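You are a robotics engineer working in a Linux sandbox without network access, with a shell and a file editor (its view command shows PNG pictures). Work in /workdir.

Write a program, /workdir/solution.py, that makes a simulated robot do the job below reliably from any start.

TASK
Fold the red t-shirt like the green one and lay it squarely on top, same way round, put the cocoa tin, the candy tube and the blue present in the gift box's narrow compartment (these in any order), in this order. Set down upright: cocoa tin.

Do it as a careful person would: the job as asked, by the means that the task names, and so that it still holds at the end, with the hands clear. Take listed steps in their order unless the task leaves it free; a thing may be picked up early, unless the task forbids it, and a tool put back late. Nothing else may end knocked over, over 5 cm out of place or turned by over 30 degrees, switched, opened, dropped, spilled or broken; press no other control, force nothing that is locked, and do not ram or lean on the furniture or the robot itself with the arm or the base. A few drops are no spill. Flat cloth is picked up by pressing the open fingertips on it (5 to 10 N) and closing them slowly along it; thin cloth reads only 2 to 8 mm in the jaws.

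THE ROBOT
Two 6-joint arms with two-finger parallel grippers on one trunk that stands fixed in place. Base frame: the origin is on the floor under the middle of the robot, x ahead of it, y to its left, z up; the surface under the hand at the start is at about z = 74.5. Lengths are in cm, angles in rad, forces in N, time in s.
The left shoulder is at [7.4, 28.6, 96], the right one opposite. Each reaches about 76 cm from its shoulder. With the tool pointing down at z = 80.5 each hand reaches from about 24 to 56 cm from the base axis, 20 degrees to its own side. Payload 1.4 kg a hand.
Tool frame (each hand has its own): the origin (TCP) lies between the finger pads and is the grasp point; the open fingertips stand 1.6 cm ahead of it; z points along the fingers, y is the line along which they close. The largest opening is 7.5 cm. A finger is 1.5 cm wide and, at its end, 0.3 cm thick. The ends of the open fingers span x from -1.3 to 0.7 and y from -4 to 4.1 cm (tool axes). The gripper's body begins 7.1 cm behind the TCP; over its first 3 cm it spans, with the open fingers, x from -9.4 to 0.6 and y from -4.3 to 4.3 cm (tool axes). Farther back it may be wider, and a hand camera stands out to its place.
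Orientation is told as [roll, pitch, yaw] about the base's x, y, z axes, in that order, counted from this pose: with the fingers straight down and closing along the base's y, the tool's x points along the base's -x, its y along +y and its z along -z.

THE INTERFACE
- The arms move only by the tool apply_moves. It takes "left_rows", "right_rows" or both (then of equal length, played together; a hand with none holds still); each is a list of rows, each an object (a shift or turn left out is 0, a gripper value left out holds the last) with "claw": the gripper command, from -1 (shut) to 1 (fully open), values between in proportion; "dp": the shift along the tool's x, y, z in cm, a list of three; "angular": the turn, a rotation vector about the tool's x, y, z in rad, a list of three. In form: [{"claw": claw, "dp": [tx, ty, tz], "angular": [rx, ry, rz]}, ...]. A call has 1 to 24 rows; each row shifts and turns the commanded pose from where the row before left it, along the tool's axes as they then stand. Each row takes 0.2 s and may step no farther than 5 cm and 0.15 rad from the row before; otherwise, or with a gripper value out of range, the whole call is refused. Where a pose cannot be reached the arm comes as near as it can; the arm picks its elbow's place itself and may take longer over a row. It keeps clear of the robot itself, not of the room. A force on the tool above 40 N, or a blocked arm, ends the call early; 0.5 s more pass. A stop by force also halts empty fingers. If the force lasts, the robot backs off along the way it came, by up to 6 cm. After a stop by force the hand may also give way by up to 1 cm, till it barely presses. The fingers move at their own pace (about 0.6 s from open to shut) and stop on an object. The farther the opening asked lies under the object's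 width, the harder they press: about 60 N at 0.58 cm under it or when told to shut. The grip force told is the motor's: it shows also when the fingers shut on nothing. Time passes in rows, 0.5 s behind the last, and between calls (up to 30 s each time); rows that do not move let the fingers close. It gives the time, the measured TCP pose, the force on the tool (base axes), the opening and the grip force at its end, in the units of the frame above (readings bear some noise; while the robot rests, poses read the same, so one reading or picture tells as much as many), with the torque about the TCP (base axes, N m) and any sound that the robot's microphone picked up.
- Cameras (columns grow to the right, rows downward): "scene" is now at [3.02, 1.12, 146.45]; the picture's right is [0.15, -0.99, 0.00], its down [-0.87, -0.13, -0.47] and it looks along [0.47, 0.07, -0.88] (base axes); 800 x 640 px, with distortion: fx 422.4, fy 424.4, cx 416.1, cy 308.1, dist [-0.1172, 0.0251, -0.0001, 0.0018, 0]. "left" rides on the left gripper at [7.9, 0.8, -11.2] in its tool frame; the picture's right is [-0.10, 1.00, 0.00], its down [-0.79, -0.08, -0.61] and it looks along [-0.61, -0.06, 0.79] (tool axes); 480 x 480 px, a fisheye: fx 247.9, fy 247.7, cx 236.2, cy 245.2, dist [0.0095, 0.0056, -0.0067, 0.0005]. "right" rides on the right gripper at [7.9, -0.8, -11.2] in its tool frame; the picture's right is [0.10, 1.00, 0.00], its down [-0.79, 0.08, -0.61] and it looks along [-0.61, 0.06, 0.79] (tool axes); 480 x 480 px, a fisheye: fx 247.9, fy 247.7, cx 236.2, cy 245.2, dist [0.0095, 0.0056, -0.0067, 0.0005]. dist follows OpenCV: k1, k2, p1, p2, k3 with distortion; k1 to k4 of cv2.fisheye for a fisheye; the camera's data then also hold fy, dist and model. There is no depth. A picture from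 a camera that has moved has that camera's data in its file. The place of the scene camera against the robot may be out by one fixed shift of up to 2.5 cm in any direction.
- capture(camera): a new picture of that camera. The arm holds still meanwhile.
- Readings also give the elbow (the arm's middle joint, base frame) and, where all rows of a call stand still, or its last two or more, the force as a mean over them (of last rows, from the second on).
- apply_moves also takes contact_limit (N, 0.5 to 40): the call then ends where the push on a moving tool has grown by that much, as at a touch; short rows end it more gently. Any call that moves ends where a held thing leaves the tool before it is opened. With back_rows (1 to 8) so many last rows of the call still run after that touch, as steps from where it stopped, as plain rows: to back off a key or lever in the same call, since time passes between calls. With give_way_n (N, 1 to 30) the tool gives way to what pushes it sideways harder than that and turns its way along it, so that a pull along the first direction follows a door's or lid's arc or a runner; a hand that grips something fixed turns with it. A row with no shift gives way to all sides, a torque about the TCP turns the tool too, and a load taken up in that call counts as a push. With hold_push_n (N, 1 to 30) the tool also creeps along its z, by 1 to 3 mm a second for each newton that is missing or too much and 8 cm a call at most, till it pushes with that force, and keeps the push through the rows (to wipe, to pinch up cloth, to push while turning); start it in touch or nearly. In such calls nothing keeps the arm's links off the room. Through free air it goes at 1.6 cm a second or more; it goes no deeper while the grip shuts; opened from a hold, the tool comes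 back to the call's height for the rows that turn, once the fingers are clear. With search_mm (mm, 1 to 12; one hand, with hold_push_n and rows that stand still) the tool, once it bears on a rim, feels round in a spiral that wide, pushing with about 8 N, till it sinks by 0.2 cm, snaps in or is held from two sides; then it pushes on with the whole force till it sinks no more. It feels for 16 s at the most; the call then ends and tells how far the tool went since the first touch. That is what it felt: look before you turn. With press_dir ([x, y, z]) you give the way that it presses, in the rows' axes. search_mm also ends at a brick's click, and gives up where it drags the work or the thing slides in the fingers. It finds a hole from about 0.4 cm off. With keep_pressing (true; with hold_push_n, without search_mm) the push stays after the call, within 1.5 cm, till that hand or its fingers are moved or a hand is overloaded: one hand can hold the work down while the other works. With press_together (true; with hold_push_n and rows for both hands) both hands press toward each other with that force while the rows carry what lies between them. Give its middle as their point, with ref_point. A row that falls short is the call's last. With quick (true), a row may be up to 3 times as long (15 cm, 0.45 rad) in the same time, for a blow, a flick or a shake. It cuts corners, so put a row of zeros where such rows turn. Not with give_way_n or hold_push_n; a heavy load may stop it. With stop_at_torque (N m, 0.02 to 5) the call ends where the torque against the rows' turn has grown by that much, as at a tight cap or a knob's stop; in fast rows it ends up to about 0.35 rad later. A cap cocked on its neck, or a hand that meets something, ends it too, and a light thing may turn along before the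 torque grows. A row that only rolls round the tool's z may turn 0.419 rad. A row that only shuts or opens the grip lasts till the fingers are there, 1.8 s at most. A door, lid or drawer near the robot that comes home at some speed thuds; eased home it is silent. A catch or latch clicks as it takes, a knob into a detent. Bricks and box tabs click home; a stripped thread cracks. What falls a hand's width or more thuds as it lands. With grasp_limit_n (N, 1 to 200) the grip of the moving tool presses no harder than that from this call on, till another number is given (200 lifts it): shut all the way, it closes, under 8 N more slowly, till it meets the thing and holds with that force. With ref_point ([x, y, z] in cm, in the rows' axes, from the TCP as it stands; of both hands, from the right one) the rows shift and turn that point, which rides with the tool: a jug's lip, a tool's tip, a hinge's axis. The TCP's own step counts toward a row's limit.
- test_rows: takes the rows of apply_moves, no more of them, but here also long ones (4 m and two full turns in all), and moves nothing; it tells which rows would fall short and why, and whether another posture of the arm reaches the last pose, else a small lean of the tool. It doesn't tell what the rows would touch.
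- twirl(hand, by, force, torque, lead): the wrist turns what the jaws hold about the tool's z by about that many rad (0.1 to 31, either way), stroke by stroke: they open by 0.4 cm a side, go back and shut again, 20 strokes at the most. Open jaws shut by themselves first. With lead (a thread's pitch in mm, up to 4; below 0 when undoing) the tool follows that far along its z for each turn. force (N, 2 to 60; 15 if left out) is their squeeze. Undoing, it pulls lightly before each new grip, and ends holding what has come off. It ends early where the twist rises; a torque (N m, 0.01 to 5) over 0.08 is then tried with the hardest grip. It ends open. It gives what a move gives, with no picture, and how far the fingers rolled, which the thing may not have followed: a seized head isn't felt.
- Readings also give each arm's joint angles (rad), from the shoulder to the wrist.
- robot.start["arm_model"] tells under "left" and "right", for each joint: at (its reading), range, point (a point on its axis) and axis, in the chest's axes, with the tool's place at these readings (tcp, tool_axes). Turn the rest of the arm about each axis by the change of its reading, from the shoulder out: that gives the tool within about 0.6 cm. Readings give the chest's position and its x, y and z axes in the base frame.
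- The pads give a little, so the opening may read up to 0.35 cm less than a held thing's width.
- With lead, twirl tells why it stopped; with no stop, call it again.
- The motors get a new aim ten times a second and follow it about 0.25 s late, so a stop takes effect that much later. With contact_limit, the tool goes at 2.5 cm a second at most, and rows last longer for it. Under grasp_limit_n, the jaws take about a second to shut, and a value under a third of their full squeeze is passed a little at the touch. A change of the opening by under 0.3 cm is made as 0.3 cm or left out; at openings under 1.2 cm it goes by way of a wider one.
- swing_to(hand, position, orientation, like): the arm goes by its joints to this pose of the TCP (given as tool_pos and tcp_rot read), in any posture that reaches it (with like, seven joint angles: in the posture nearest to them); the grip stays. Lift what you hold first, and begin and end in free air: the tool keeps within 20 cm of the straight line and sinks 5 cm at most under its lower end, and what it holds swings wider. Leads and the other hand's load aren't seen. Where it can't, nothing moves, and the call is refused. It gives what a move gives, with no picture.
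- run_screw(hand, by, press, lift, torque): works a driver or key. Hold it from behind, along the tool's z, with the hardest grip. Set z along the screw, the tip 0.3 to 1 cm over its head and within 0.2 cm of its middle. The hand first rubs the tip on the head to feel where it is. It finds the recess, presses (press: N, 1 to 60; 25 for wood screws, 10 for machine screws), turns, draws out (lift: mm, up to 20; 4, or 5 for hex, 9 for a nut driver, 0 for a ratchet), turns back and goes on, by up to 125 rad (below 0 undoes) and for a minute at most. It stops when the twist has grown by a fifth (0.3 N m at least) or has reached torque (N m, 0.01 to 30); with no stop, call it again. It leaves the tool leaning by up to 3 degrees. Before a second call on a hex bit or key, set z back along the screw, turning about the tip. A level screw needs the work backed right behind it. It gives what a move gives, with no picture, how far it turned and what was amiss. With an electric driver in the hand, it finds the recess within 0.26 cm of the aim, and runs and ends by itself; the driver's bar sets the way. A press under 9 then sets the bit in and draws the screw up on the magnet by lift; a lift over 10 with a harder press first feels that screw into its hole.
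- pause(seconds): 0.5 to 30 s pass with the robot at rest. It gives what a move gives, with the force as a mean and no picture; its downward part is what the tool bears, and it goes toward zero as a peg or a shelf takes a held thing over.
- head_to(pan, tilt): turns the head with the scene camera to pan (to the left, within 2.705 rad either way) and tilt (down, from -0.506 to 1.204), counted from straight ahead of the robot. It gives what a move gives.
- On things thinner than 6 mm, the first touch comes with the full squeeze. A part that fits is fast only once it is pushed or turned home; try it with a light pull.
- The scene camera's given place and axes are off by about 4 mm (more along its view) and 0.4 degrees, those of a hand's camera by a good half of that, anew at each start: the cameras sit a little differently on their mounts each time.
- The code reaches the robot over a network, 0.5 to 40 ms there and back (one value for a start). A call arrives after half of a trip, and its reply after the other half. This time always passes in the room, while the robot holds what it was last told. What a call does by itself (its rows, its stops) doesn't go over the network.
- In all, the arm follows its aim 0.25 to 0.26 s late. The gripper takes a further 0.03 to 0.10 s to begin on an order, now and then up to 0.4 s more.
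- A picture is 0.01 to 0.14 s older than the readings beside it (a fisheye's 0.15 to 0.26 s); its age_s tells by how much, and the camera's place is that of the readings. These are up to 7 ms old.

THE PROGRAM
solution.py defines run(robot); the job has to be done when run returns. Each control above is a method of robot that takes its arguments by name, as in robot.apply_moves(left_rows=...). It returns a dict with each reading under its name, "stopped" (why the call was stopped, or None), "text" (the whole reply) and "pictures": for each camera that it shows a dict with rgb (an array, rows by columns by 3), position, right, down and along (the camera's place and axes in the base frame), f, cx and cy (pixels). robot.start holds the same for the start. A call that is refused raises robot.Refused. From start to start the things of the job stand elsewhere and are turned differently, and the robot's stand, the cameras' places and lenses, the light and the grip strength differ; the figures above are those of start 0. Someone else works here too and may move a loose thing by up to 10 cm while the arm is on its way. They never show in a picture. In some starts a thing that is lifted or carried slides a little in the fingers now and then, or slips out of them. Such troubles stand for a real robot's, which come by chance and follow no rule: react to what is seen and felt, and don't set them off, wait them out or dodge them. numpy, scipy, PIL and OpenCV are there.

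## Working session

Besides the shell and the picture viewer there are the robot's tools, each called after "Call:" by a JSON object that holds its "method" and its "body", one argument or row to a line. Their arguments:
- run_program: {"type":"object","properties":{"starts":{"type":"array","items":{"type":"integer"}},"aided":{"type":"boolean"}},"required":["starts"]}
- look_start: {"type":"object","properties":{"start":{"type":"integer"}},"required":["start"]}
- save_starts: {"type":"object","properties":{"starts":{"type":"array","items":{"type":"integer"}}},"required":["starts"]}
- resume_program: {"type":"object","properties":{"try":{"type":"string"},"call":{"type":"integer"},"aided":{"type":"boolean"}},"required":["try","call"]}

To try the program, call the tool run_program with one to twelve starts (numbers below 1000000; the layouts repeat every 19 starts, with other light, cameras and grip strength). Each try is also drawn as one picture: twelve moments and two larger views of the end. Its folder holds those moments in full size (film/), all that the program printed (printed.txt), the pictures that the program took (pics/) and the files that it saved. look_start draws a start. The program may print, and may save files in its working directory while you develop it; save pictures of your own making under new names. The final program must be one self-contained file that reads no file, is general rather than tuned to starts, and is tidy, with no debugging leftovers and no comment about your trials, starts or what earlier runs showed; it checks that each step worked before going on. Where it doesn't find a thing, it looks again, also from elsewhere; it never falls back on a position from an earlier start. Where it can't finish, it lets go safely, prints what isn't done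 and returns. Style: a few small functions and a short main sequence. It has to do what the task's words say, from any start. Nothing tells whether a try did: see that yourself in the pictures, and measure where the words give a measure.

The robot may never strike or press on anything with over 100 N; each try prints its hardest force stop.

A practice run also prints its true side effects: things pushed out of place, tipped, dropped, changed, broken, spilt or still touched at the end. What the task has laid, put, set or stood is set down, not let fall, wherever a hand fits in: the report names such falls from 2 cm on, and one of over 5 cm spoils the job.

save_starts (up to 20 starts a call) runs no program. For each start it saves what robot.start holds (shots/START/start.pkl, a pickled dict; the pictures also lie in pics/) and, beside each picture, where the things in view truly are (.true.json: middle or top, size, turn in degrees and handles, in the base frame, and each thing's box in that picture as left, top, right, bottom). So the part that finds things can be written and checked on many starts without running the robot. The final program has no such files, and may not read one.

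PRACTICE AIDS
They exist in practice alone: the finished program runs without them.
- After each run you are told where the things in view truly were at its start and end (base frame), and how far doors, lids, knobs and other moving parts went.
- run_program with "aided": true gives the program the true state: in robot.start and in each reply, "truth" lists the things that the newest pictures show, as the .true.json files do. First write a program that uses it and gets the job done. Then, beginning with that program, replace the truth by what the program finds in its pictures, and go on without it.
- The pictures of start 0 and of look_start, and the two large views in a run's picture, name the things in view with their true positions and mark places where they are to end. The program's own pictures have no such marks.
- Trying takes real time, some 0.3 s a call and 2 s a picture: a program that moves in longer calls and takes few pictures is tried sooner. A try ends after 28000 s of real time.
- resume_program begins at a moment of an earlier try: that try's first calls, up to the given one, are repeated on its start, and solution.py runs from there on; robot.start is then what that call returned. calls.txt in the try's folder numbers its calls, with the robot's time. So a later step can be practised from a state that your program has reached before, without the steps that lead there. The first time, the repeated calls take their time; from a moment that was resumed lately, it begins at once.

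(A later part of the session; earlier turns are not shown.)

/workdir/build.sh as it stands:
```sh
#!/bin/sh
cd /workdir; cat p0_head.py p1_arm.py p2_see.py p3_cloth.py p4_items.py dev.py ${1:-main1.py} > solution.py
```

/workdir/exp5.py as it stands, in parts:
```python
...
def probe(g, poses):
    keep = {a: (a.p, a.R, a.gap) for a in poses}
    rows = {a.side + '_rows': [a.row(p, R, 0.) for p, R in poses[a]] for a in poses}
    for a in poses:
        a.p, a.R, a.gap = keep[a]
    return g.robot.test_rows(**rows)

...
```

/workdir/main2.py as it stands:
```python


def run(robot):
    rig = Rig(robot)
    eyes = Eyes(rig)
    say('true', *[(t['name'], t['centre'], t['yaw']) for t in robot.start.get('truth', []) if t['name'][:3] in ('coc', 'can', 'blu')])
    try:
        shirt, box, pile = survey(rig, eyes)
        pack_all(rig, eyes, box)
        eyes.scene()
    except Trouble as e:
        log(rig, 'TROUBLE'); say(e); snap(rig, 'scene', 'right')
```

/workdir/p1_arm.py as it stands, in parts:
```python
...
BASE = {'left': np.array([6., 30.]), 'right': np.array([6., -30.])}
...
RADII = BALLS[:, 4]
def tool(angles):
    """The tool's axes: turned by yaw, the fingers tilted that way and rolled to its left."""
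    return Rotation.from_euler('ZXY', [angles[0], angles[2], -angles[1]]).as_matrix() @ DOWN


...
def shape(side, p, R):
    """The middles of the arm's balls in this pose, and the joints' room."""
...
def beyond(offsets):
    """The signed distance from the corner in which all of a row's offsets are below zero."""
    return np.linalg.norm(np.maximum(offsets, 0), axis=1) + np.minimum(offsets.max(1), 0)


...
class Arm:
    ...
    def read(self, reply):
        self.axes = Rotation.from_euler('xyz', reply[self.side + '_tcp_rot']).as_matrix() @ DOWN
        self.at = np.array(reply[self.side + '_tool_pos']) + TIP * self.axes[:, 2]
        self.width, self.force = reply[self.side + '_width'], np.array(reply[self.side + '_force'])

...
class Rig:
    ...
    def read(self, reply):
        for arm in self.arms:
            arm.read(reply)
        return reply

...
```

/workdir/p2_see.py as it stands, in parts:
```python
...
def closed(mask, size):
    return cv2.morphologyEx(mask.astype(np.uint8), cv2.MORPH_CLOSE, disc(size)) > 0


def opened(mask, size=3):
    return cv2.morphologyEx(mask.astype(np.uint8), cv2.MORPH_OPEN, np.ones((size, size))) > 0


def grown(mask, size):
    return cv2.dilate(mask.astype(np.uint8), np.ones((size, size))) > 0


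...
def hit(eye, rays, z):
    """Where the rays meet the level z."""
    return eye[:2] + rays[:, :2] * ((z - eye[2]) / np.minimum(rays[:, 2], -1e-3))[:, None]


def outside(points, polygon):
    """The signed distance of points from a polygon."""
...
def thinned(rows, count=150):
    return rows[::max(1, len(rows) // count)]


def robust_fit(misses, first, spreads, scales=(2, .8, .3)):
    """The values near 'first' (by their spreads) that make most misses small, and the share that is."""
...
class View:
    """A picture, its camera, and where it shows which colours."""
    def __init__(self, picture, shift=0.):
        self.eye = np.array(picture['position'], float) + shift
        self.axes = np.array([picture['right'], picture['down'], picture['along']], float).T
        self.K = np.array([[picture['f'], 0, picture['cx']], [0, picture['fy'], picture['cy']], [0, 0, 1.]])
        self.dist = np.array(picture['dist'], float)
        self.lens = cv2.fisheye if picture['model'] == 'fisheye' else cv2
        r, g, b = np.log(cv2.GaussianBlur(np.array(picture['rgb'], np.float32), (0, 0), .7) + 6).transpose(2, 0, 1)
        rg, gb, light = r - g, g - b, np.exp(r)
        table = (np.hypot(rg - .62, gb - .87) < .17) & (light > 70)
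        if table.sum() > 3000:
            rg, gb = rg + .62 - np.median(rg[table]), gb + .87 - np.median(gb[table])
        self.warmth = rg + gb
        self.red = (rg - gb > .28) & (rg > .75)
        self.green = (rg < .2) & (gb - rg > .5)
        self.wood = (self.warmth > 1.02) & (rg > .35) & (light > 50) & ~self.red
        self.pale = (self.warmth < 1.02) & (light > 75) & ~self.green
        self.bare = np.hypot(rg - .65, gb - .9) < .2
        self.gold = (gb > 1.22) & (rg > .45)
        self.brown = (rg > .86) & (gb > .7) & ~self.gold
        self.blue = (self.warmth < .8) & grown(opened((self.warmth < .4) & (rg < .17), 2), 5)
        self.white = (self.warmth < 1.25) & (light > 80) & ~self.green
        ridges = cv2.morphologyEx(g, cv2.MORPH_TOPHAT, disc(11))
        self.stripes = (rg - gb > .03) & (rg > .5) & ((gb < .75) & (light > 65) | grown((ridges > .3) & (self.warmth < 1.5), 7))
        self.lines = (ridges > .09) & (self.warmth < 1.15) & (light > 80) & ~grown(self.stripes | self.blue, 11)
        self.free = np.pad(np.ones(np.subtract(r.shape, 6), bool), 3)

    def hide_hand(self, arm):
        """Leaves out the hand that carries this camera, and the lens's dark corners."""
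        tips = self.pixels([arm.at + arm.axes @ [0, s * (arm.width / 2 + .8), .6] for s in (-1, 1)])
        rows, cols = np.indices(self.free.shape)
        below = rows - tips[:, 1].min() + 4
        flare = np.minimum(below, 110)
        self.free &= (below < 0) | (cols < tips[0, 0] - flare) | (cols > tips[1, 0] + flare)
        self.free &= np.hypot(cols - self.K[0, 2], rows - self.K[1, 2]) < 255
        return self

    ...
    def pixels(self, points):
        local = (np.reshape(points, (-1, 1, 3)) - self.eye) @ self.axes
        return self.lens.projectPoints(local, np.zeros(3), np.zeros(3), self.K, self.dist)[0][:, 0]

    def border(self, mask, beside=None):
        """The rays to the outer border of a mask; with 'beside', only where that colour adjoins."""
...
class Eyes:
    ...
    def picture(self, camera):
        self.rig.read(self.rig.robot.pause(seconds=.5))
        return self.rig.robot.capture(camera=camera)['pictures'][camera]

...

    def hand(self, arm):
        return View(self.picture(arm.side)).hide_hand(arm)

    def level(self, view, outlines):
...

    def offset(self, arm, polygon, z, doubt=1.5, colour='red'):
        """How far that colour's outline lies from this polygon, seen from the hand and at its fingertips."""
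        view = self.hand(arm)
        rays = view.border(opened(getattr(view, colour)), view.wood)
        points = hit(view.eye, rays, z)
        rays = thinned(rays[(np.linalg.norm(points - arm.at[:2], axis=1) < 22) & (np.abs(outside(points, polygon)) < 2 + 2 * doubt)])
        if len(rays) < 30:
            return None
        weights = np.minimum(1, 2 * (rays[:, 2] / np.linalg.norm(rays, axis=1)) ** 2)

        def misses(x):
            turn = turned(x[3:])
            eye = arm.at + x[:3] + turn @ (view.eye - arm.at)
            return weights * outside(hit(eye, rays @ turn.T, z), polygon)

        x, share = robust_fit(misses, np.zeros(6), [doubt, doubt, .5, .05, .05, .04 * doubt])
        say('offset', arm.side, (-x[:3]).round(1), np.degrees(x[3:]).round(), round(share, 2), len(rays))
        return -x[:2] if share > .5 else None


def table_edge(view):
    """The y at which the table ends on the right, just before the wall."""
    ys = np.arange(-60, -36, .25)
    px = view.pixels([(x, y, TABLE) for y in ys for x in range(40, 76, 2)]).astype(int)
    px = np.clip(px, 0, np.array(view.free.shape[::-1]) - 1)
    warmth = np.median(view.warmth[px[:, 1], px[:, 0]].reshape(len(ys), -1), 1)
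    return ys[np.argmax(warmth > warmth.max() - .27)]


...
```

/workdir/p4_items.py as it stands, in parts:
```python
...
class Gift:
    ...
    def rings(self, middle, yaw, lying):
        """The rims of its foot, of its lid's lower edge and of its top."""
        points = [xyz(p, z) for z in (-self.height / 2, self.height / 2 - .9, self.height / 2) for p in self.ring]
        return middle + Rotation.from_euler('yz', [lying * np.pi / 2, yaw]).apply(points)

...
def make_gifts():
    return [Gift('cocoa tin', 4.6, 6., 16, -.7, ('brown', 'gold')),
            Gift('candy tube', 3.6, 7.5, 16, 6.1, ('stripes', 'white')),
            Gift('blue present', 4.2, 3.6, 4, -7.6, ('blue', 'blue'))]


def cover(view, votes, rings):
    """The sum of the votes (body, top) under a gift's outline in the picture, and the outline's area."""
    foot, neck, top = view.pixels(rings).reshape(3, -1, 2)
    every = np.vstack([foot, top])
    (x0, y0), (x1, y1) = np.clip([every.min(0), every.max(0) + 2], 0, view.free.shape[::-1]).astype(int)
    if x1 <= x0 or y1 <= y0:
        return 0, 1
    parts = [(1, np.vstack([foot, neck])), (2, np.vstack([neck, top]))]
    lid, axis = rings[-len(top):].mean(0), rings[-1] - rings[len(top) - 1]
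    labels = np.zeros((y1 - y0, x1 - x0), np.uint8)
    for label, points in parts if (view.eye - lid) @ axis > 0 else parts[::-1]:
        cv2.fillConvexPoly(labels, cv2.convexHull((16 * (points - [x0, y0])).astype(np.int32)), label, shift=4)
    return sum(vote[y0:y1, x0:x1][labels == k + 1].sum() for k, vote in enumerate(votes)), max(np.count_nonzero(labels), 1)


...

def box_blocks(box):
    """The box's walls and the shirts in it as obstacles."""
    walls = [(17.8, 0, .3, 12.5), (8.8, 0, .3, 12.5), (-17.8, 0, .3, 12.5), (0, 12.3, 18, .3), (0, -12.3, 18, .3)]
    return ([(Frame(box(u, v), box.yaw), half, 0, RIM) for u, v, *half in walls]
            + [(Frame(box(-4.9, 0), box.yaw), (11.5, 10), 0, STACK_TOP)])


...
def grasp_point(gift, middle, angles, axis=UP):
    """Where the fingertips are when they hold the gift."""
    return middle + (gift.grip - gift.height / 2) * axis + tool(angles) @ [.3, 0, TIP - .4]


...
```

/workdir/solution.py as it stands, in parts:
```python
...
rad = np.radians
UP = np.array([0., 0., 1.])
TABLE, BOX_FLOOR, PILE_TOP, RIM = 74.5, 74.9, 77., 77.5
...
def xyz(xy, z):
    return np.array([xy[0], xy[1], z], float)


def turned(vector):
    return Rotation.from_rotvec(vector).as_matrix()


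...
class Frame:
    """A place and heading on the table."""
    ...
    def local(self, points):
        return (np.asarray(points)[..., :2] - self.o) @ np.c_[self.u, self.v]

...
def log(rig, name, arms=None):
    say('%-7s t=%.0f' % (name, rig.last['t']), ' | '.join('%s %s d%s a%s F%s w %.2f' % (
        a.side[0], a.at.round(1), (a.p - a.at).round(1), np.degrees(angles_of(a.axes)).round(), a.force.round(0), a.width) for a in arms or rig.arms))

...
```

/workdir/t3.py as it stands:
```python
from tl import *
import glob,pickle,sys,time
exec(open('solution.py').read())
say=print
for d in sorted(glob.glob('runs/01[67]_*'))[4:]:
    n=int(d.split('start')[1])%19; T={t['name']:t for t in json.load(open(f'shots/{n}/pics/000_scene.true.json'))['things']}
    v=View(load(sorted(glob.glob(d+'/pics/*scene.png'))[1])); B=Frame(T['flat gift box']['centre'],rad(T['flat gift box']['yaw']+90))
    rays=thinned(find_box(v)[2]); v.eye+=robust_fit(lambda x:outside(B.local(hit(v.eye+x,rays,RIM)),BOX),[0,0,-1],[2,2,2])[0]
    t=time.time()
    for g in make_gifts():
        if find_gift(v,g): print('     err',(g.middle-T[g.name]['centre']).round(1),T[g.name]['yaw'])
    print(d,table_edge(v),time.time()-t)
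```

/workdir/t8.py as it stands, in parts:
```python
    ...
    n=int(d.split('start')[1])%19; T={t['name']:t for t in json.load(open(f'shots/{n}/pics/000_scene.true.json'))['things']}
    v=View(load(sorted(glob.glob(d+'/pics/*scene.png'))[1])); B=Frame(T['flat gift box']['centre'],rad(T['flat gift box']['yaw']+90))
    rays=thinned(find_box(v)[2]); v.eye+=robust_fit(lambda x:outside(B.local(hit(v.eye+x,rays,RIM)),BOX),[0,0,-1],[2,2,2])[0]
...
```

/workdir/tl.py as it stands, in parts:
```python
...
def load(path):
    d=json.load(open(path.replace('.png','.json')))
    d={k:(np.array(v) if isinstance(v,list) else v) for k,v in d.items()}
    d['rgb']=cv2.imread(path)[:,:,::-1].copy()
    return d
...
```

```bash
cd /workdir; cat > t9.py <<'E'
import pickle,collections,re
exec(open('p0_head.py').read()); exec(open('p1_arm.py').read())
D=pickle.load(open('runs/019_start10/probe.pkl','rb'))
F=np.array([[.7, .3, 0], [-1.3, .3, 0], [.6, .9, -3], [-4, .9, -3], [.6, 1.8, -7], [-8, 1.8, -7]])
rows=[]
for p,a,t in D:
    R=tool(a); b,room=shape('right',p,R); x,y,z=b.T
    f=p+np.vstack([F+[0,3.75,0],(F+[0,3.75,0])*[1,-1,1]])@R.T
    pf=beyond(np.c_[f[:,0]-16,f[:,2]-86]); pf=np.minimum(pf[:6],pf[6:])
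    pl=beyond(np.c_[x-16,z-86])-RADII; ft=beyond(np.c_[np.linalg.norm(b[:,:2]-BASE['right'],axis=1),z-99])-RADII
    s=re.findall(r'short by ([\d.]+)',t); rows.append((float(s[0]) if s else 0,pf.min(),pf.argmin(),pl.min(),ft[:18].min(),ft[:18].argmin(),room))
r=np.array(rows)
for m in (1,1.5,2,2.5):
  for k in (7,7.5,8):
    ok=(r[:,1]>m)&(r[:,3]>1)&(r[:,4]>k); print(m,k,'refused but allowed',(ok&(r[:,0]>0)).sum(),'fine but banned',(~ok&(r[:,0]==0)).sum())
np.set_printoptions(suppress=True)
print(r[(r[:,0]>0)&(r[:,1]>1)].round(1)); print(r[(r[:,0]==0)&(r[:,1]<1.6)].round(1)[:12])
E
python3 t9.py | head -60
```

```text
1 7 refused but allowed 1 fine but banned 19
1 7.5 refused but allowed 1 fine but banned 27
1 8 refused but allowed 0 fine but banned 33
1.5 7 refused but allowed 1 fine but banned 28
1.5 7.5 refused but allowed 1 fine but banned 35
1.5 8 refused but allowed 0 fine but banned 41
2 7 refused but allowed 1 fine but banned 35
2 7.5 refused but allowed 1 fine but banned 41
2 8 refused but allowed 0 fine but banned 47
2.5 7 refused but allowed 0 fine but banned 46
2.5 7.5 refused but allowed 0 fine but banned 52
2.5 8 refused but allowed 0 fine but banned 58
[[ 0.5  1.6  4.  -0.3 10.1  8.   0.2]
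 [ 0.3  2.3  0.   4.5  7.8  3.   0.3]]
[[ 0.   1.1  0.   4.9  9.2  2.   0.5]
 [ 0.   0.5  0.   1.8  9.6  2.   0.4]
 [ 0.   1.   0.   2.8  9.7  3.   0.5]
 [ 0.   1.1  1.   4.2 11.1  3.   0.5]
 [ 0.   1.3  4.   1.5  8.8  8.   0.2]
 [ 0.   1.1  0.   3.3  9.8  8.   0.5]
 [ 0.   1.5  4.   1.   9.6 17.   0.2]
 [ 0.   1.2  2.   3.5  7.3  8.   0.3]
 [ 0.   1.5  0.   5.2 11.5  2.   0.2]
 [ 0.   1.2  0.   5.1 10.4  2.   0.5]
 [ 0.   0.4  0.   4.2 10.1  8.   0.4]
 [ 0.   0.8  2.   3.9 12.5  3.   0.5]]
```

```bash
cd /workdir; python3 - <<'E'
s=open('p2_see.py').read()
s=s.replace("        r, g, b = np.log(cv2.GaussianBlur(np.array(picture['rgb'], np.float32), (0, 0), .7) + 6).transpose(2, 0, 1)\n",
"        self.colour = np.log(cv2.GaussianBlur(np.array(picture['rgb'], np.float32), (0, 0), .7) + 6)\n        r, g, b = self.colour.transpose(2, 0, 1)\n")
s=s.replace("self.brown = (rg > .86) & (gb > .7) & ~self.gold","self.brown = ((rg > .86) & (gb > .7) | (rg > .6) & (rg > gb) & (light < 85)) & ~self.gold")
s=s.replace("        self.free = np.pad(np.ones(np.subtract(r.shape, 6), bool), 3)\n","""        rows, cols = np.indices(r.shape)
        self.free = np.pad(np.ones(np.subtract(r.shape, 6), bool), 3)
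        self.free &= (np.hypot(cols - self.K[0, 2], rows - self.K[1, 2]) < 255) | (self.lens is cv2)
""")
s=s.replace("        self.free &= np.hypot(cols - self.K[0, 2], rows - self.K[1, 2]) < 255\n","").replace(", and the lens's dark corners","")
s=s.replace('''    def hand(self, arm):
        return View(self.picture(arm.side)).hide_hand(arm)
''','''    def hand(self, arm):
        return View(self.picture(arm.side))
''')
a=s.index("    def offset(self"); b=s.index("def table_edge")
s=s[:a]+'''    def offset(self, arm, polygon, z, doubt=1.5):
        """How far the red outline lies from this polygon, seen from the hand and at its fingertips."""
        view = self.hand(arm).hide_hand(arm)
        fix = fix_hand(arm, view, view.border(opened(view.red), view.wood), lambda points: outside(points, polygon), z, doubt)
        return fix and -fix[0][:2]


def fix_hand(arm, view, rays, distances, z, doubt):
    """The shift and turn of the hand from its reading by which its rays meet the level z at distance zero."""
    points = hit(view.eye, rays, z)
    rays = thinned(rays[(np.linalg.norm(points - arm.at[:2], axis=1) < 22) & (np.abs(distances(points)) < 2 + 2 * doubt)], 200)
    if len(rays) < 30:
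        return None
    weights = np.minimum(1, 2 * (rays[:, 2] / np.linalg.norm(rays, axis=1)) ** 2) ** .7

    def misses(x):
        turn = turned(x[3:])
        return weights * distances(hit(arm.at + x[:3] + turn @ (view.eye - arm.at), rays @ turn.T, z))

    x, share = robust_fit(misses, np.zeros(6), [doubt, doubt, .5, .06, .06, .04 * doubt])
    say('fix', arm.side, x[:3].round(1), np.degrees(x[3:]).round(), round(share, 2), len(rays))
    return (x[:3], turned(x[3:])) if share > .5 else None


def off_rims(points):
    """The signed distance of points in the box's frame from the nearest of its walls' tops."""
    u, v = points.T
    off = np.array([np.abs(u) - 17.6, u - 8.8, np.abs(v) - 12.2])
    return np.where((off[0] > 1) | (off[2] > 1), np.maximum(off[0], off[2]), off[np.abs(off).argmin(0), np.arange(len(u))])


'''+s[b:]
open('p2_see.py','w').write(s)

s=open('p4_items.py').read()
a=s.index("def cover("); b=s.index("def box_blocks")
s=s[:a]+'''def votes_for(view, gift):
    """Where the picture speaks for (1) or against (-1) the gift's body and its top, and where to start looking."""
    cloth = grown(opened(view.red & ~view.brown & ~grown(view.white, 3), 9), 9)
    body, top = (getattr(view, colour) & view.free & ~cloth for colour in gift.colours)
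    seeds = opened(body | top & view.gold, 2)
    size = 7 if view.lens is cv2 else 17
    body = closed(opened(body, 2), size)
    plain = view.bare | view.pale & ~(top | grown(body, size) & view.white & top)
    against = view.free & (plain | view.gold & ~top) & ~closed(seeds, 2 * size)
    return [own * 1. - (against & ~own) for own in (body, top)], grown(seeds, size)


def likeness(view, votes, rings):
    """The votes within a gift's outline in the picture, the outline's area, and the contrast across it."""
    foot, neck, top = view.pixels(rings).reshape(3, -1, 2).astype(np.float32)
    outline = cv2.convexHull(np.vstack([foot, top]))[:, 0]
    (x0, y0), (x1, y1) = np.clip([outline.min(0), outline.max(0) + 2], 0, view.free.shape[::-1]).astype(int)
    if x1 <= x0 or y1 <= y0:
        return 0, 1, 0
    parts = [(1, np.vstack([foot, neck])), (2, np.vstack([neck, top]))]
    lid, axis = rings[-len(top):].mean(0), rings[-1] - rings[len(top) - 1]
    labels = np.zeros((y1 - y0, x1 - x0), np.uint8)
    for label, points in parts if (view.eye - lid) @ axis > 0 else parts[::-1]:
        cv2.fillConvexPoly(labels, cv2.convexHull((16 * (points - [x0, y0])).astype(np.int32)), label, shift=4)
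    sides = np.roll(outline, -1, 0) - outline
    lengths = np.linalg.norm(sides, axis=1) + 1e-6
    points = outline[:, None] + sides[:, None] * np.linspace(.05, .95, 10)[:, None]
    across = (sides[:, ::-1] * [1.3, -1.3] / lengths[:, None])[:, None]
    inner, outer = (cv2.remap(view.colour, (points + s * across).astype(np.float32), None, cv2.INTER_LINEAR) for s in (-1, 1))
    contrast = np.tanh(np.linalg.norm(inner - outer, axis=2) / .45).mean(1) @ lengths / lengths.sum()
    return sum(vote[y0:y1, x0:x1][labels == k + 1].sum() for k, vote in enumerate(votes)), cv2.contourArea(outline) + 1, contrast


def fit_outline(view, votes, rings_at, first, steps, doubts):
    """The values near the first for which rings_at(values) suit the picture best: score, share of votes, values."""
    x = first = np.array(first, float)
    area = likeness(view, votes, rings_at(x))[1]

    def score(x):
        votes_in, _, contrast = likeness(view, votes, rings_at(x))
        return votes_in / area + contrast - .02 * np.sum(((x - first) / doubts) ** 2)

    best = score(x)
    for scale in (1, .5, .25, .12, .06):
        for _ in range(6):
            before = best
            for step in scale * np.vstack([steps, np.negative(steps)]):
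                if (value := score(x + step)) > best:
                    x, best = x + step, value
            if best == before:
                break
    votes_in, final, contrast = likeness(view, votes, rings_at(x))
    return best * area + (final - area) * contrast, votes_in / final, x


def find_gift(view, gift, z_doubt=.2, near=None):
    """Looks for the gift in the picture, or only near a place, and notes how it stands. Tells whether it is there."""
    votes, seeds = votes_for(view, gift)
    _, _, stats, centres = cv2.connectedComponentsWithStats(seeds.astype(np.uint8))
    fits = []
    for k in 1 + np.argsort(-stats[1:, 4])[:6]:
        spot = hit(view.eye, view.rays([centres[k]]), TABLE + 2.5)[0]
        area = (gift.width * view.K[0, 0] / np.linalg.norm(xyz(spot, TABLE + 2.5) - view.eye)) ** 2
        if not (15 < spot[0] < 85 and -58 < spot[1] < 30 and .3 < stats[k, 4] / area < 7):
            continue
        poses = [(False, 0)] + [(True, yaw) for yaw in rad([0, 90, 180, 270])] if gift.round else [(False, 0), (False, .8)]
        for lying, yaw in poses:
            z = TABLE + (gift.width if lying else gift.height) / 2
            sight = xyz(spot, z) - view.eye
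            steps = [[1, 0, 0, 0], [0, 1, 0, 0], [*1.5 * sight / np.linalg.norm(sight), 0], [0, 0, 0, .4]]
            score, share, x = fit_outline(view, votes, lambda x: gift.rings(x[:3], x[3], lying), [*spot, z, yaw],
                                          steps[:3 if gift.round and not lying else 4], [9, 9, z_doubt, 9])
            fits.append((score / area - .1 * lying, share, x[:3], x[3], lying))
    fits.sort(key=lambda fit: -fit[0])
    say('find', gift.name, *['%.2f %.2f %s %d %d;' % (a, q, b.round(1), np.degrees(c), d) for a, q, b, c, d in fits[:2]])
    if not fits or fits[0][1] < .25:
        return False
    gift.middle, gift.yaw, gift.lying = fits[0][2:]
    return True


def refind_gift(view, gift):
    """Corrects the gift's place by a hand camera's picture. Tells whether it is still about there."""
    sight = gift.middle - view.eye
    steps = [[1.5, 0, 0, 0], [0, 1.5, 0, 0], [*1.5 * sight / np.linalg.norm(sight), 0], [0, 0, 0, .2]]
    _, share, x = fit_outline(view, votes_for(view, gift)[0], lambda x: gift.rings(x[:3], x[3], gift.lying), [*gift.middle, gift.yaw],
                              steps[:3 if gift.round and not gift.lying else 4], [2.5, 2.5, 1.2, .5])
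    say('refind', gift.name, round(share, 2), x.round(1), (x[:3] - gift.middle).round(1))
    if share < .3 or np.linalg.norm(x[:3] - gift.middle) > 3:
        return False
    gift.middle, gift.yaw = x[:3], x[3]
    return True


def in_hand(view, arm, gift, held):
    """The gift's rims in the tool's axes as the hand's camera shows them, for it may slide between the pads."""
    def slid(x):
        return (held - [0, 0, -1.2]) @ turned([0, x[2], 0]).T + [x[0], 0, x[1] - 1.2]

    _, share, x = fit_outline(view, votes_for(view, gift)[0], lambda x: arm.at + slid(x) @ arm.axes.T, np.zeros(3),
                              [[.8, 0, 0], [0, .8, 0], [-.6, .8, 0], [0, 0, .15], [-.4, 0, .15]], [1.5, 1.5, .25])
    say('in hand', round(share, 2), x.round(2))
    return slid(x) if share > .3 else held


'''+s[b:]
open('p4_items.py','w').write(s)
E
./build.sh main2.py; python3 t3.py | grep -v "^find" | paste - - - - | sed 's/  */ /g'
cat > t10.py <<'E'
from tl import *
import glob,sys,re
exec(open('solution.py').read())
say=lambda *a: print('  ',*a)
class A: pass
ims=[]
for d,pics in ((0,'011t 037c 063p'),(3,'011t 037p 062c'),(12,'011c 033c 077c 102t'),(10,'011c 035t 074p'),(14,'')):
    T={t['name']:t for t in json.load(open(f'shots/{d}/pics/000_scene.true.json'))['things']}
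    L=[(f'runs/018_start{d}/pics/{k[:3]}_right.png',k[3]) for k in pics.split()]
    if d==14:
        F=sorted(glob.glob('runs/018_start14/pics/*right.png')); L=[(F[1],'p'),(F[3],'p'),(F[5],'t'),(F[9],'c')]; 
    for f,k in L:
        g=make_gifts()['tcp'.index(k)]; t=np.array(T[g.name]['centre']); g.yaw=rad(T[g.name]['yaw'])
        if d==14 and f==L[1][0]: t=np.array([39.5,-37.5,76.3])
        if d==12 and k=='t': t=np.array([33.9,-32.1,77.5])
        g.middle=t+[.5,-.5,0]; c=load(f); v=View(c); print(d,f[-13:-10],end='')
        ok=refind_gift(v,g); print('       ',ok,'err',(g.middle-t).round(1),'dist err %.1f of %.0f'%(np.linalg.norm(g.middle-v.eye)-np.linalg.norm(t-v.eye),np.linalg.norm(t-v.eye)))
        px=v.pixels(g.rings(g.middle,g.yaw,False)); m=px.mean(0).astype(int); im=cv2.resize(np.pad(c['rgb'][:,:,::-1],((70,70),(70,70),(0,0)))[m[1]:m[1]+140,m[0]:m[0]+140],None,fx=2,fy=2,interpolation=cv2.INTER_CUBIC)
        cv2.polylines(im,[cv2.convexHull(((px-m+70.5)*2-.5).round().astype('int32'))],True,(255,255,0),1); ims.append(im)
ims+=[ims[0]*0]*(-len(ims)%6)
cv2.imwrite('v/m.png',np.vstack([np.hstack(ims[i:i+6]) for i in range(0,len(ims),6)]))
E
python3 t10.py | paste - - | sed 's/  */ /g'
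```

```text
 err [ 0.3 -0.1 -0.1] -13.0	 err [ 0.3 -0.2 0. ] 169.0	 err [ 0.3 -0.1 0. ] -17.0	runs/017_start0 -46.75 0.4090762138366699
 err [ 0.1 -0.3 0. ] -82.0	 err [ 0.1 -0.4 0. ] -173.0	 err [ 0.2 -0.3 0. ] 79.0	runs/017_start1 -41.75 0.5555534362792969
 err [ 0.2 -0.1 -0.1] 88.0	 err [ 0.3 -0.1 0. ] 111.0	 err [ 0.2 -0.1 0. ] 122.0	runs/017_start12 -47.0 0.8557648658752441
 err [ 0.2 -0.2 0. ] 14.0	 err [ 0.1 -0.2 0. ] -157.0	 err [ 0.1 -0.2 0. ] -26.0	runs/017_start3 -42.0 0.6233906745910645
 err [-0. -0. 0.] -40.0	 err [ 0.1 -0.1 0. ] 23.0	 err [ 0.1 -0.3 0. ] 26.0	runs/017_start4 -47.0 0.6036818027496338
 err [-0.3 0.1 0. ] 88.0	 err [-0.3 -0.1 -0. ] 132.0	 err [-0.2 -0.1 0. ] -140.0	runs/017_start7 -47.0 0.7575211524963379
0 011 refind cocoa tin 0.87 [ 37.8 -38.2 77.9 -0.2] [ 0.1 -0.1 0.4]	 True err [ 0.6 -0.6 0.4] dist err 0.2 of 22
0 037 refind candy tube 0.83 [ 29. -40.7 78.8 2.9] [-0.2 0. 0.6]	 True err [ 0.3 -0.5 0.6] dist err 0.0 of 22
0 063 refind blue present 0.68 [ 52.6 -40.2 76.9 -0.3] [-0.2 -0.1 0.6]	 True err [ 0.3 -0.6 0.6] dist err -0.2 of 22
3 011 refind cocoa tin 0.93 [ 52.2 -30.1 77.2 0.2] [ 0.4 0.5 -0.3]	 True err [ 0.9 -0. -0.3] dist err 0.9 of 23
3 037 refind blue present 0.69 [ 37.8 -34.3 76.6 -0.3] [-0.4 0.3 0.3]	 True err [ 0.1 -0.2 0.3] dist err -0.1 of 22
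3 062 refind candy tube 0.81 [ 28.2 -27.5 78. -2.7] [ 0.2 0.6 -0.2]	 True err [ 0.7 0.1 -0.2] dist err 0.4 of 23
12 011 refind candy tube 0.35 [ 44. -42.1 77.3 1.9] [ 4. -0.4 -0.9]	 False err [ 0.5 -0.5 0. ] dist err 0.5 of 22
12 033 refind candy tube 0.59 [ 40.4 -41.5 78.4 1.9] [0.4 0.2 0.2]	 True err [ 0.9 -0.3 0.2] dist err 0.6 of 22
12 077 refind candy tube 0.55 [ 39.9 -41.4 79. 1.9] [-0.1 0.3 0.8]	 True err [ 0.4 -0.2 0.8] dist err -0.1 of 22
12 102 refind cocoa tin 0.88 [ 34.7 -31.7 77.6 1.5] [0.3 0.9 0.1]	 True err [0.8 0.4 0.1] dist err 0.7 of 22
10 011 refind candy tube 0.88 [ 37.1 -29. 78.3 3. ] [-1.3 -0. 0.1]	 True err [-0.8 -0.5 0.1] dist err -0.5 of 24
10 035 refind cocoa tin 0.9 [ 20.2 -32.1 77.3 1.5] [-1.4 0.5 -0.2]	 True err [-0.9 -0. -0.2] dist err -0.1 of 23
10 074 refind blue present 0.62 [ 45.4 -35.4 76.3 -1.9] [-1.3 0.2 0. ]	 True err [-0.8 -0.3 0. ] dist err -0.3 of 22
14 011 refind blue present -0.08 [ 38. -35.7 76.5 -2.2] [ 6.4 -3.3 0.2]	 False err [ 0.5 -0.5 0. ] dist err 0.5 of 22
14 022 refind blue present 0.72 [ 42.5 -38.7 75.9 -2.1] [ 2.5 -0.7 -0.4]	 True err [ 3. -1.2 -0.4] dist err 3.0 of 21
14 047 refind cocoa tin 0.85 [ 54.7 -35.5 78.8 1.6] [ 0.6 -0. 1.3]	 True err [ 1.1 -0.5 1.3] dist err 0.3 of 21
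14 076 refind candy tube 0.65 [ 30.8 -19.4 79.2 1. ] [0.9 1.4 1. ]	 True err [1.4 0.9 1. ] dist err 0.8 of 22
```

View /workdir/v/m.png

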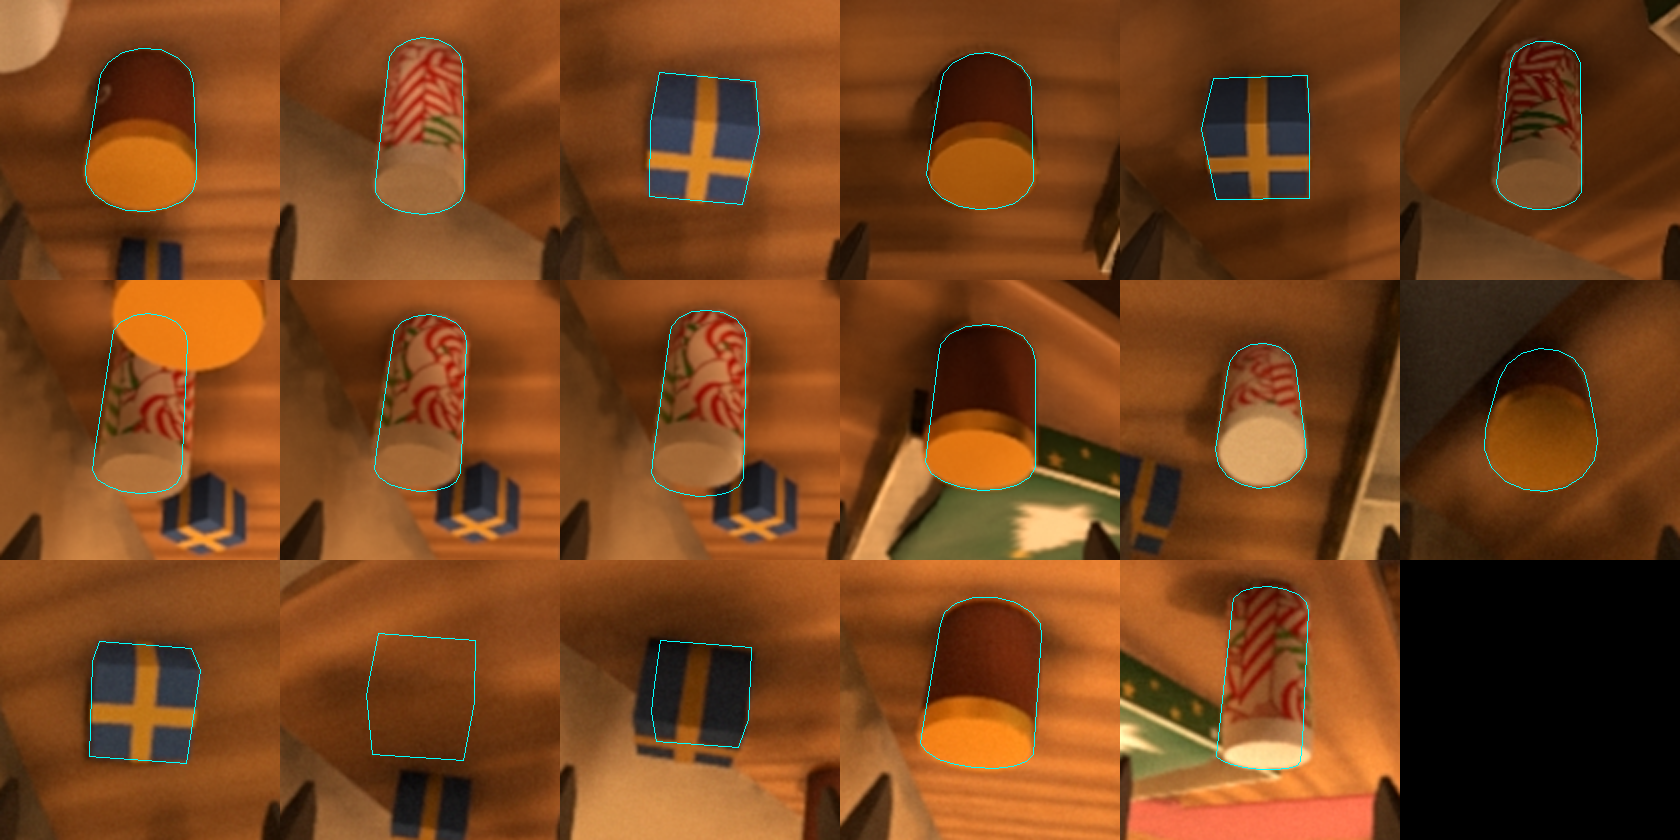

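```bash
cd /workdir; python3 - <<'E'
s=open('p4_items.py').read()
a=s.index("def refind_gift"); b=s.index("def in_hand")
s=s[:a]+'''def refind_gift(view, gift):
    """Corrects the gift's place by a hand camera's picture. Tells whether it is still about there."""
    axes = Rotation.align_vectors([gift.middle - view.eye], [UP])[0].as_matrix()
    _, share, x = fit_outline(view, votes_for(view, gift)[0], lambda x: gift.rings(gift.middle + axes @ x[:3], gift.yaw + x[3], gift.lying),
                              np.zeros(4), np.diag([1, 1, .8, .2])[:3 if gift.round and not gift.lying else 4], [2, 2, .8, .3])
    say('refind', gift.name, round(share, 2), (axes @ x[:3]).round(1), np.degrees(x[3]).round())
    if share < .3 or np.linalg.norm(x[:3]) > 3:
        return False
    gift.middle, gift.yaw = gift.middle + axes @ x[:3], gift.yaw + x[3]
    return True


'''+s[b:]
s=s.replace('''    plain = view.bare | view.pale & ~(top | grown(body, size) & view.white & top)
    against = view.free & (plain | view.gold & ~top) & ~closed(seeds, 2 * size)
''','''    against = view.free & (view.bare | view.pale & ~top) & ~closed(seeds, 2 * size)
''')
open('p4_items.py','w').write(s)
E
./build.sh main2.py; python3 t10.py | paste - - | sed 's/  */ /g' | cut -d' ' -f1,2,5,6,11-
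cat > t11.py <<'E'
from tl import *
import glob,sys,re
exec(open('solution.py').read())
say=lambda *a: print('  ',*a,end='')
class A: side=''
ims=[]
F=sorted(glob.glob('runs/018_start14/pics/*right.png'))
G=sorted(glob.glob('runs/018_start12/pics/*right.png'))
for d,pics in ((0,'022t25 049c30 074p20'),(3,'022t25 047p20 073c35'),(12,'088c35 113t35 '+G[-1][-13:-10]+'p25'),(10,'020c10 082p0'),(14,F[4][-13:-10]+'p45 '+F[6][-13:-10]+'t40')):
    T={t['name']:t for t in json.load(open(f'shots/{d}/pics/000_scene.true.json'))['things']}; B=Frame(T['flat gift box']['centre'],rad(T['flat gift box']['yaw']+90))
    for k in pics.split():
        g=make_gifts()['tcp'.index(k[3])]; c=load(f'runs/018_start{d}/pics/{k[:3]}_right.png'); v=View(c); print(d,k,end='')
        C=np.array([[.1,1,0],[-.79,.08,-.61],[-.61,.06,.79]]).T; arm=A(); arm.axes=Rotation.from_matrix(v.axes@np.linalg.inv(C)).as_matrix(); arm.at=v.eye-arm.axes@[7.9,-.8,-12.8]
        take=[0,rad(float(k[4:])),0]; held=(g.rings(np.zeros(3),0,False)-grasp_point(g,np.zeros(3),take))@tool(take)
        held=in_hand(v,arm,g,held)
        fix=fix_hand(arm,v,v.rays(np.argwhere(v.lines&v.free)[:,::-1]),lambda p:off_rims(B.local(p)),RIM,1.); print()
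        im=c['rgb'][:,:,::-1].copy(); cv2.polylines(im,[cv2.convexHull(v.pixels(arm.at+held@arm.axes.T).round().astype('int32'))],True,(255,255,0),1)
        if fix:
            P=np.array([B(u,w,RIM) for u in (17.6,8.8) for w in np.arange(-12,12.1,1)]+[B(u,w,RIM) for w in (12.2,-12.2) for u in np.arange(-5,17.7,1)])
            for q in v.pixels(arm.at+(P-arm.at-fix[0])@fix[1]): cv2.circle(im,tuple(q.round().astype(int).tolist()),1,(255,0,0),-1)
        ims.append(im[:290,40:440])
ims+=[ims[0]*0]*(-len(ims)%4)
cv2.imwrite('v/m.png',np.vstack([np.hstack(ims[i:i+4]) for i in range(0,len(ims),4)]))
E
python3 t11.py
```

```text
0 011 tin 0.87 0.0	 True err [ 0.7 -0.6 0.3] dist err 0.3 of 22
0 037 tube 0.83 True err [ 0.4 -0.6 0.8] dist err -0.0 of 22
0 063 present 0.7 True err [ 0.4 -0.6 0.6] dist err -0.1 of 22
3 011 tin 0.92 0.0	 True err [ 0.8 0. -0.2] dist err 0.7 of 23
3 037 present 0.71 True err [ 0.2 -0.3 0.1] dist err 0.1 of 22
3 062 tube 0.84 0.0	 True err [ 0.7 0. -0.3] dist err 0.5 of 23
12 011 tube 0.44 True err [ 1. -0.2 0.2] dist err 0.7 of 22
12 033 tube 0.55 True err [ 0.1 -0.1 0.5] dist err -0.2 of 22
12 077 tube 0.65 True err [ 0.9 -0.3 0.2] dist err 0.6 of 22
12 102 tin 0.87 True err [0.7 0.3 0.1] dist err 0.6 of 22
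10 011 tube 0.9 True err [-0.7 -0.5 -0.1] dist err -0.3 of 24
10 035 tin 0.93 True err [-0.7 -0.2 -0.7] dist err 0.5 of 23
10 074 present 0.63 2.0	 True err [-0.8 -0.2 0. ] dist err -0.3 of 22
14 011 present -0.04 -4.0	 False err [ 0.5 -0.5 0. ] dist err 0.5 of 22
14 022 present 0.62 True err [ 0.7 -0. 1.2] dist err 0.1 of 21
14 047 tin 0.84 0.0	 True err [ 1.1 -0.6 1.4] dist err 0.3 of 21
14 076 tube 0.63 True err [1. 0.2 1.1] dist err 0.0 of 22
0 022t25   in hand 0.77 [ 1.32 -0.81 -0.09]   fix  [-0.  -0.4 -0.7] [-1.  3. -0.] 0.99 207
0 049c30   in hand 0.82 [ 1.1  -0.74 -0.15]   fix  [ 0.1 -0.9 -0.6] [-0.  3.  0.] 1.0 207
0 074p20   in hand 0.66 [ 1.35 -0.6   0.02]   fix  [-0.1 -0.1 -0.4] [-1.  4. -1.] 0.87 207
3 022t25   in hand 0.8 [ 1.33 -0.25 -0.06]   fix  [ 0.1 -0.6 -0.3] [ 3.  3. -4.] 0.99 208
3 047p20   in hand 0.73 [ 0.83 -0.3   0.02]   fix  [ 0.1 -0.5 -0.1] [ 3.  2. -4.] 0.99 202
3 073c35   in hand 0.72 [0.45 1.2  0.05]   fix  [ 0.1 -0.8 -0.3] [ 3.  3. -3.] 0.98 204
12 088c35   in hand 0.7 [ 1.54 -0.9  -0.14]   fix  [-0.1 -0.5 -0.4] [-3.  1.  1.] 1.0 202
12 113t35   in hand 0.64 [ 1.35 -1.1  -0.03]   fix  [-0.1 -0.2 -0.4] [-2.  2.  1.] 0.89 211
12 138p25   in hand 0.64 [ 0.14 -0.05  0.07]   fix  [-0.3 -0.4 -0.3] [-0.  0.  1.] 0.97 209
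10 020c10   in hand 0.95 [-0.41  0.4   0.01]   fix  [ 0.3  0.6 -0.1] [ 1. -0. -2.] 1.0 203
10 082p0   in hand 0.71 [-0.21  0.05  0.08]   fix  [ 0.5  0.3 -0.1] [ 2. -1. -2.] 0.93 203
14 033p45   in hand 0.63 [-0.15  0.3  -0.31]   fix  [-1.4 -0.3 -0.6] [-1.  2. -0.] 0.99 222
14 058t40   in hand 0.8 [ 1.4  -0.3   0.03]   fix  [-1.4 -0.1 -1.4] [-3.  1. -1.] 0.98 213
```

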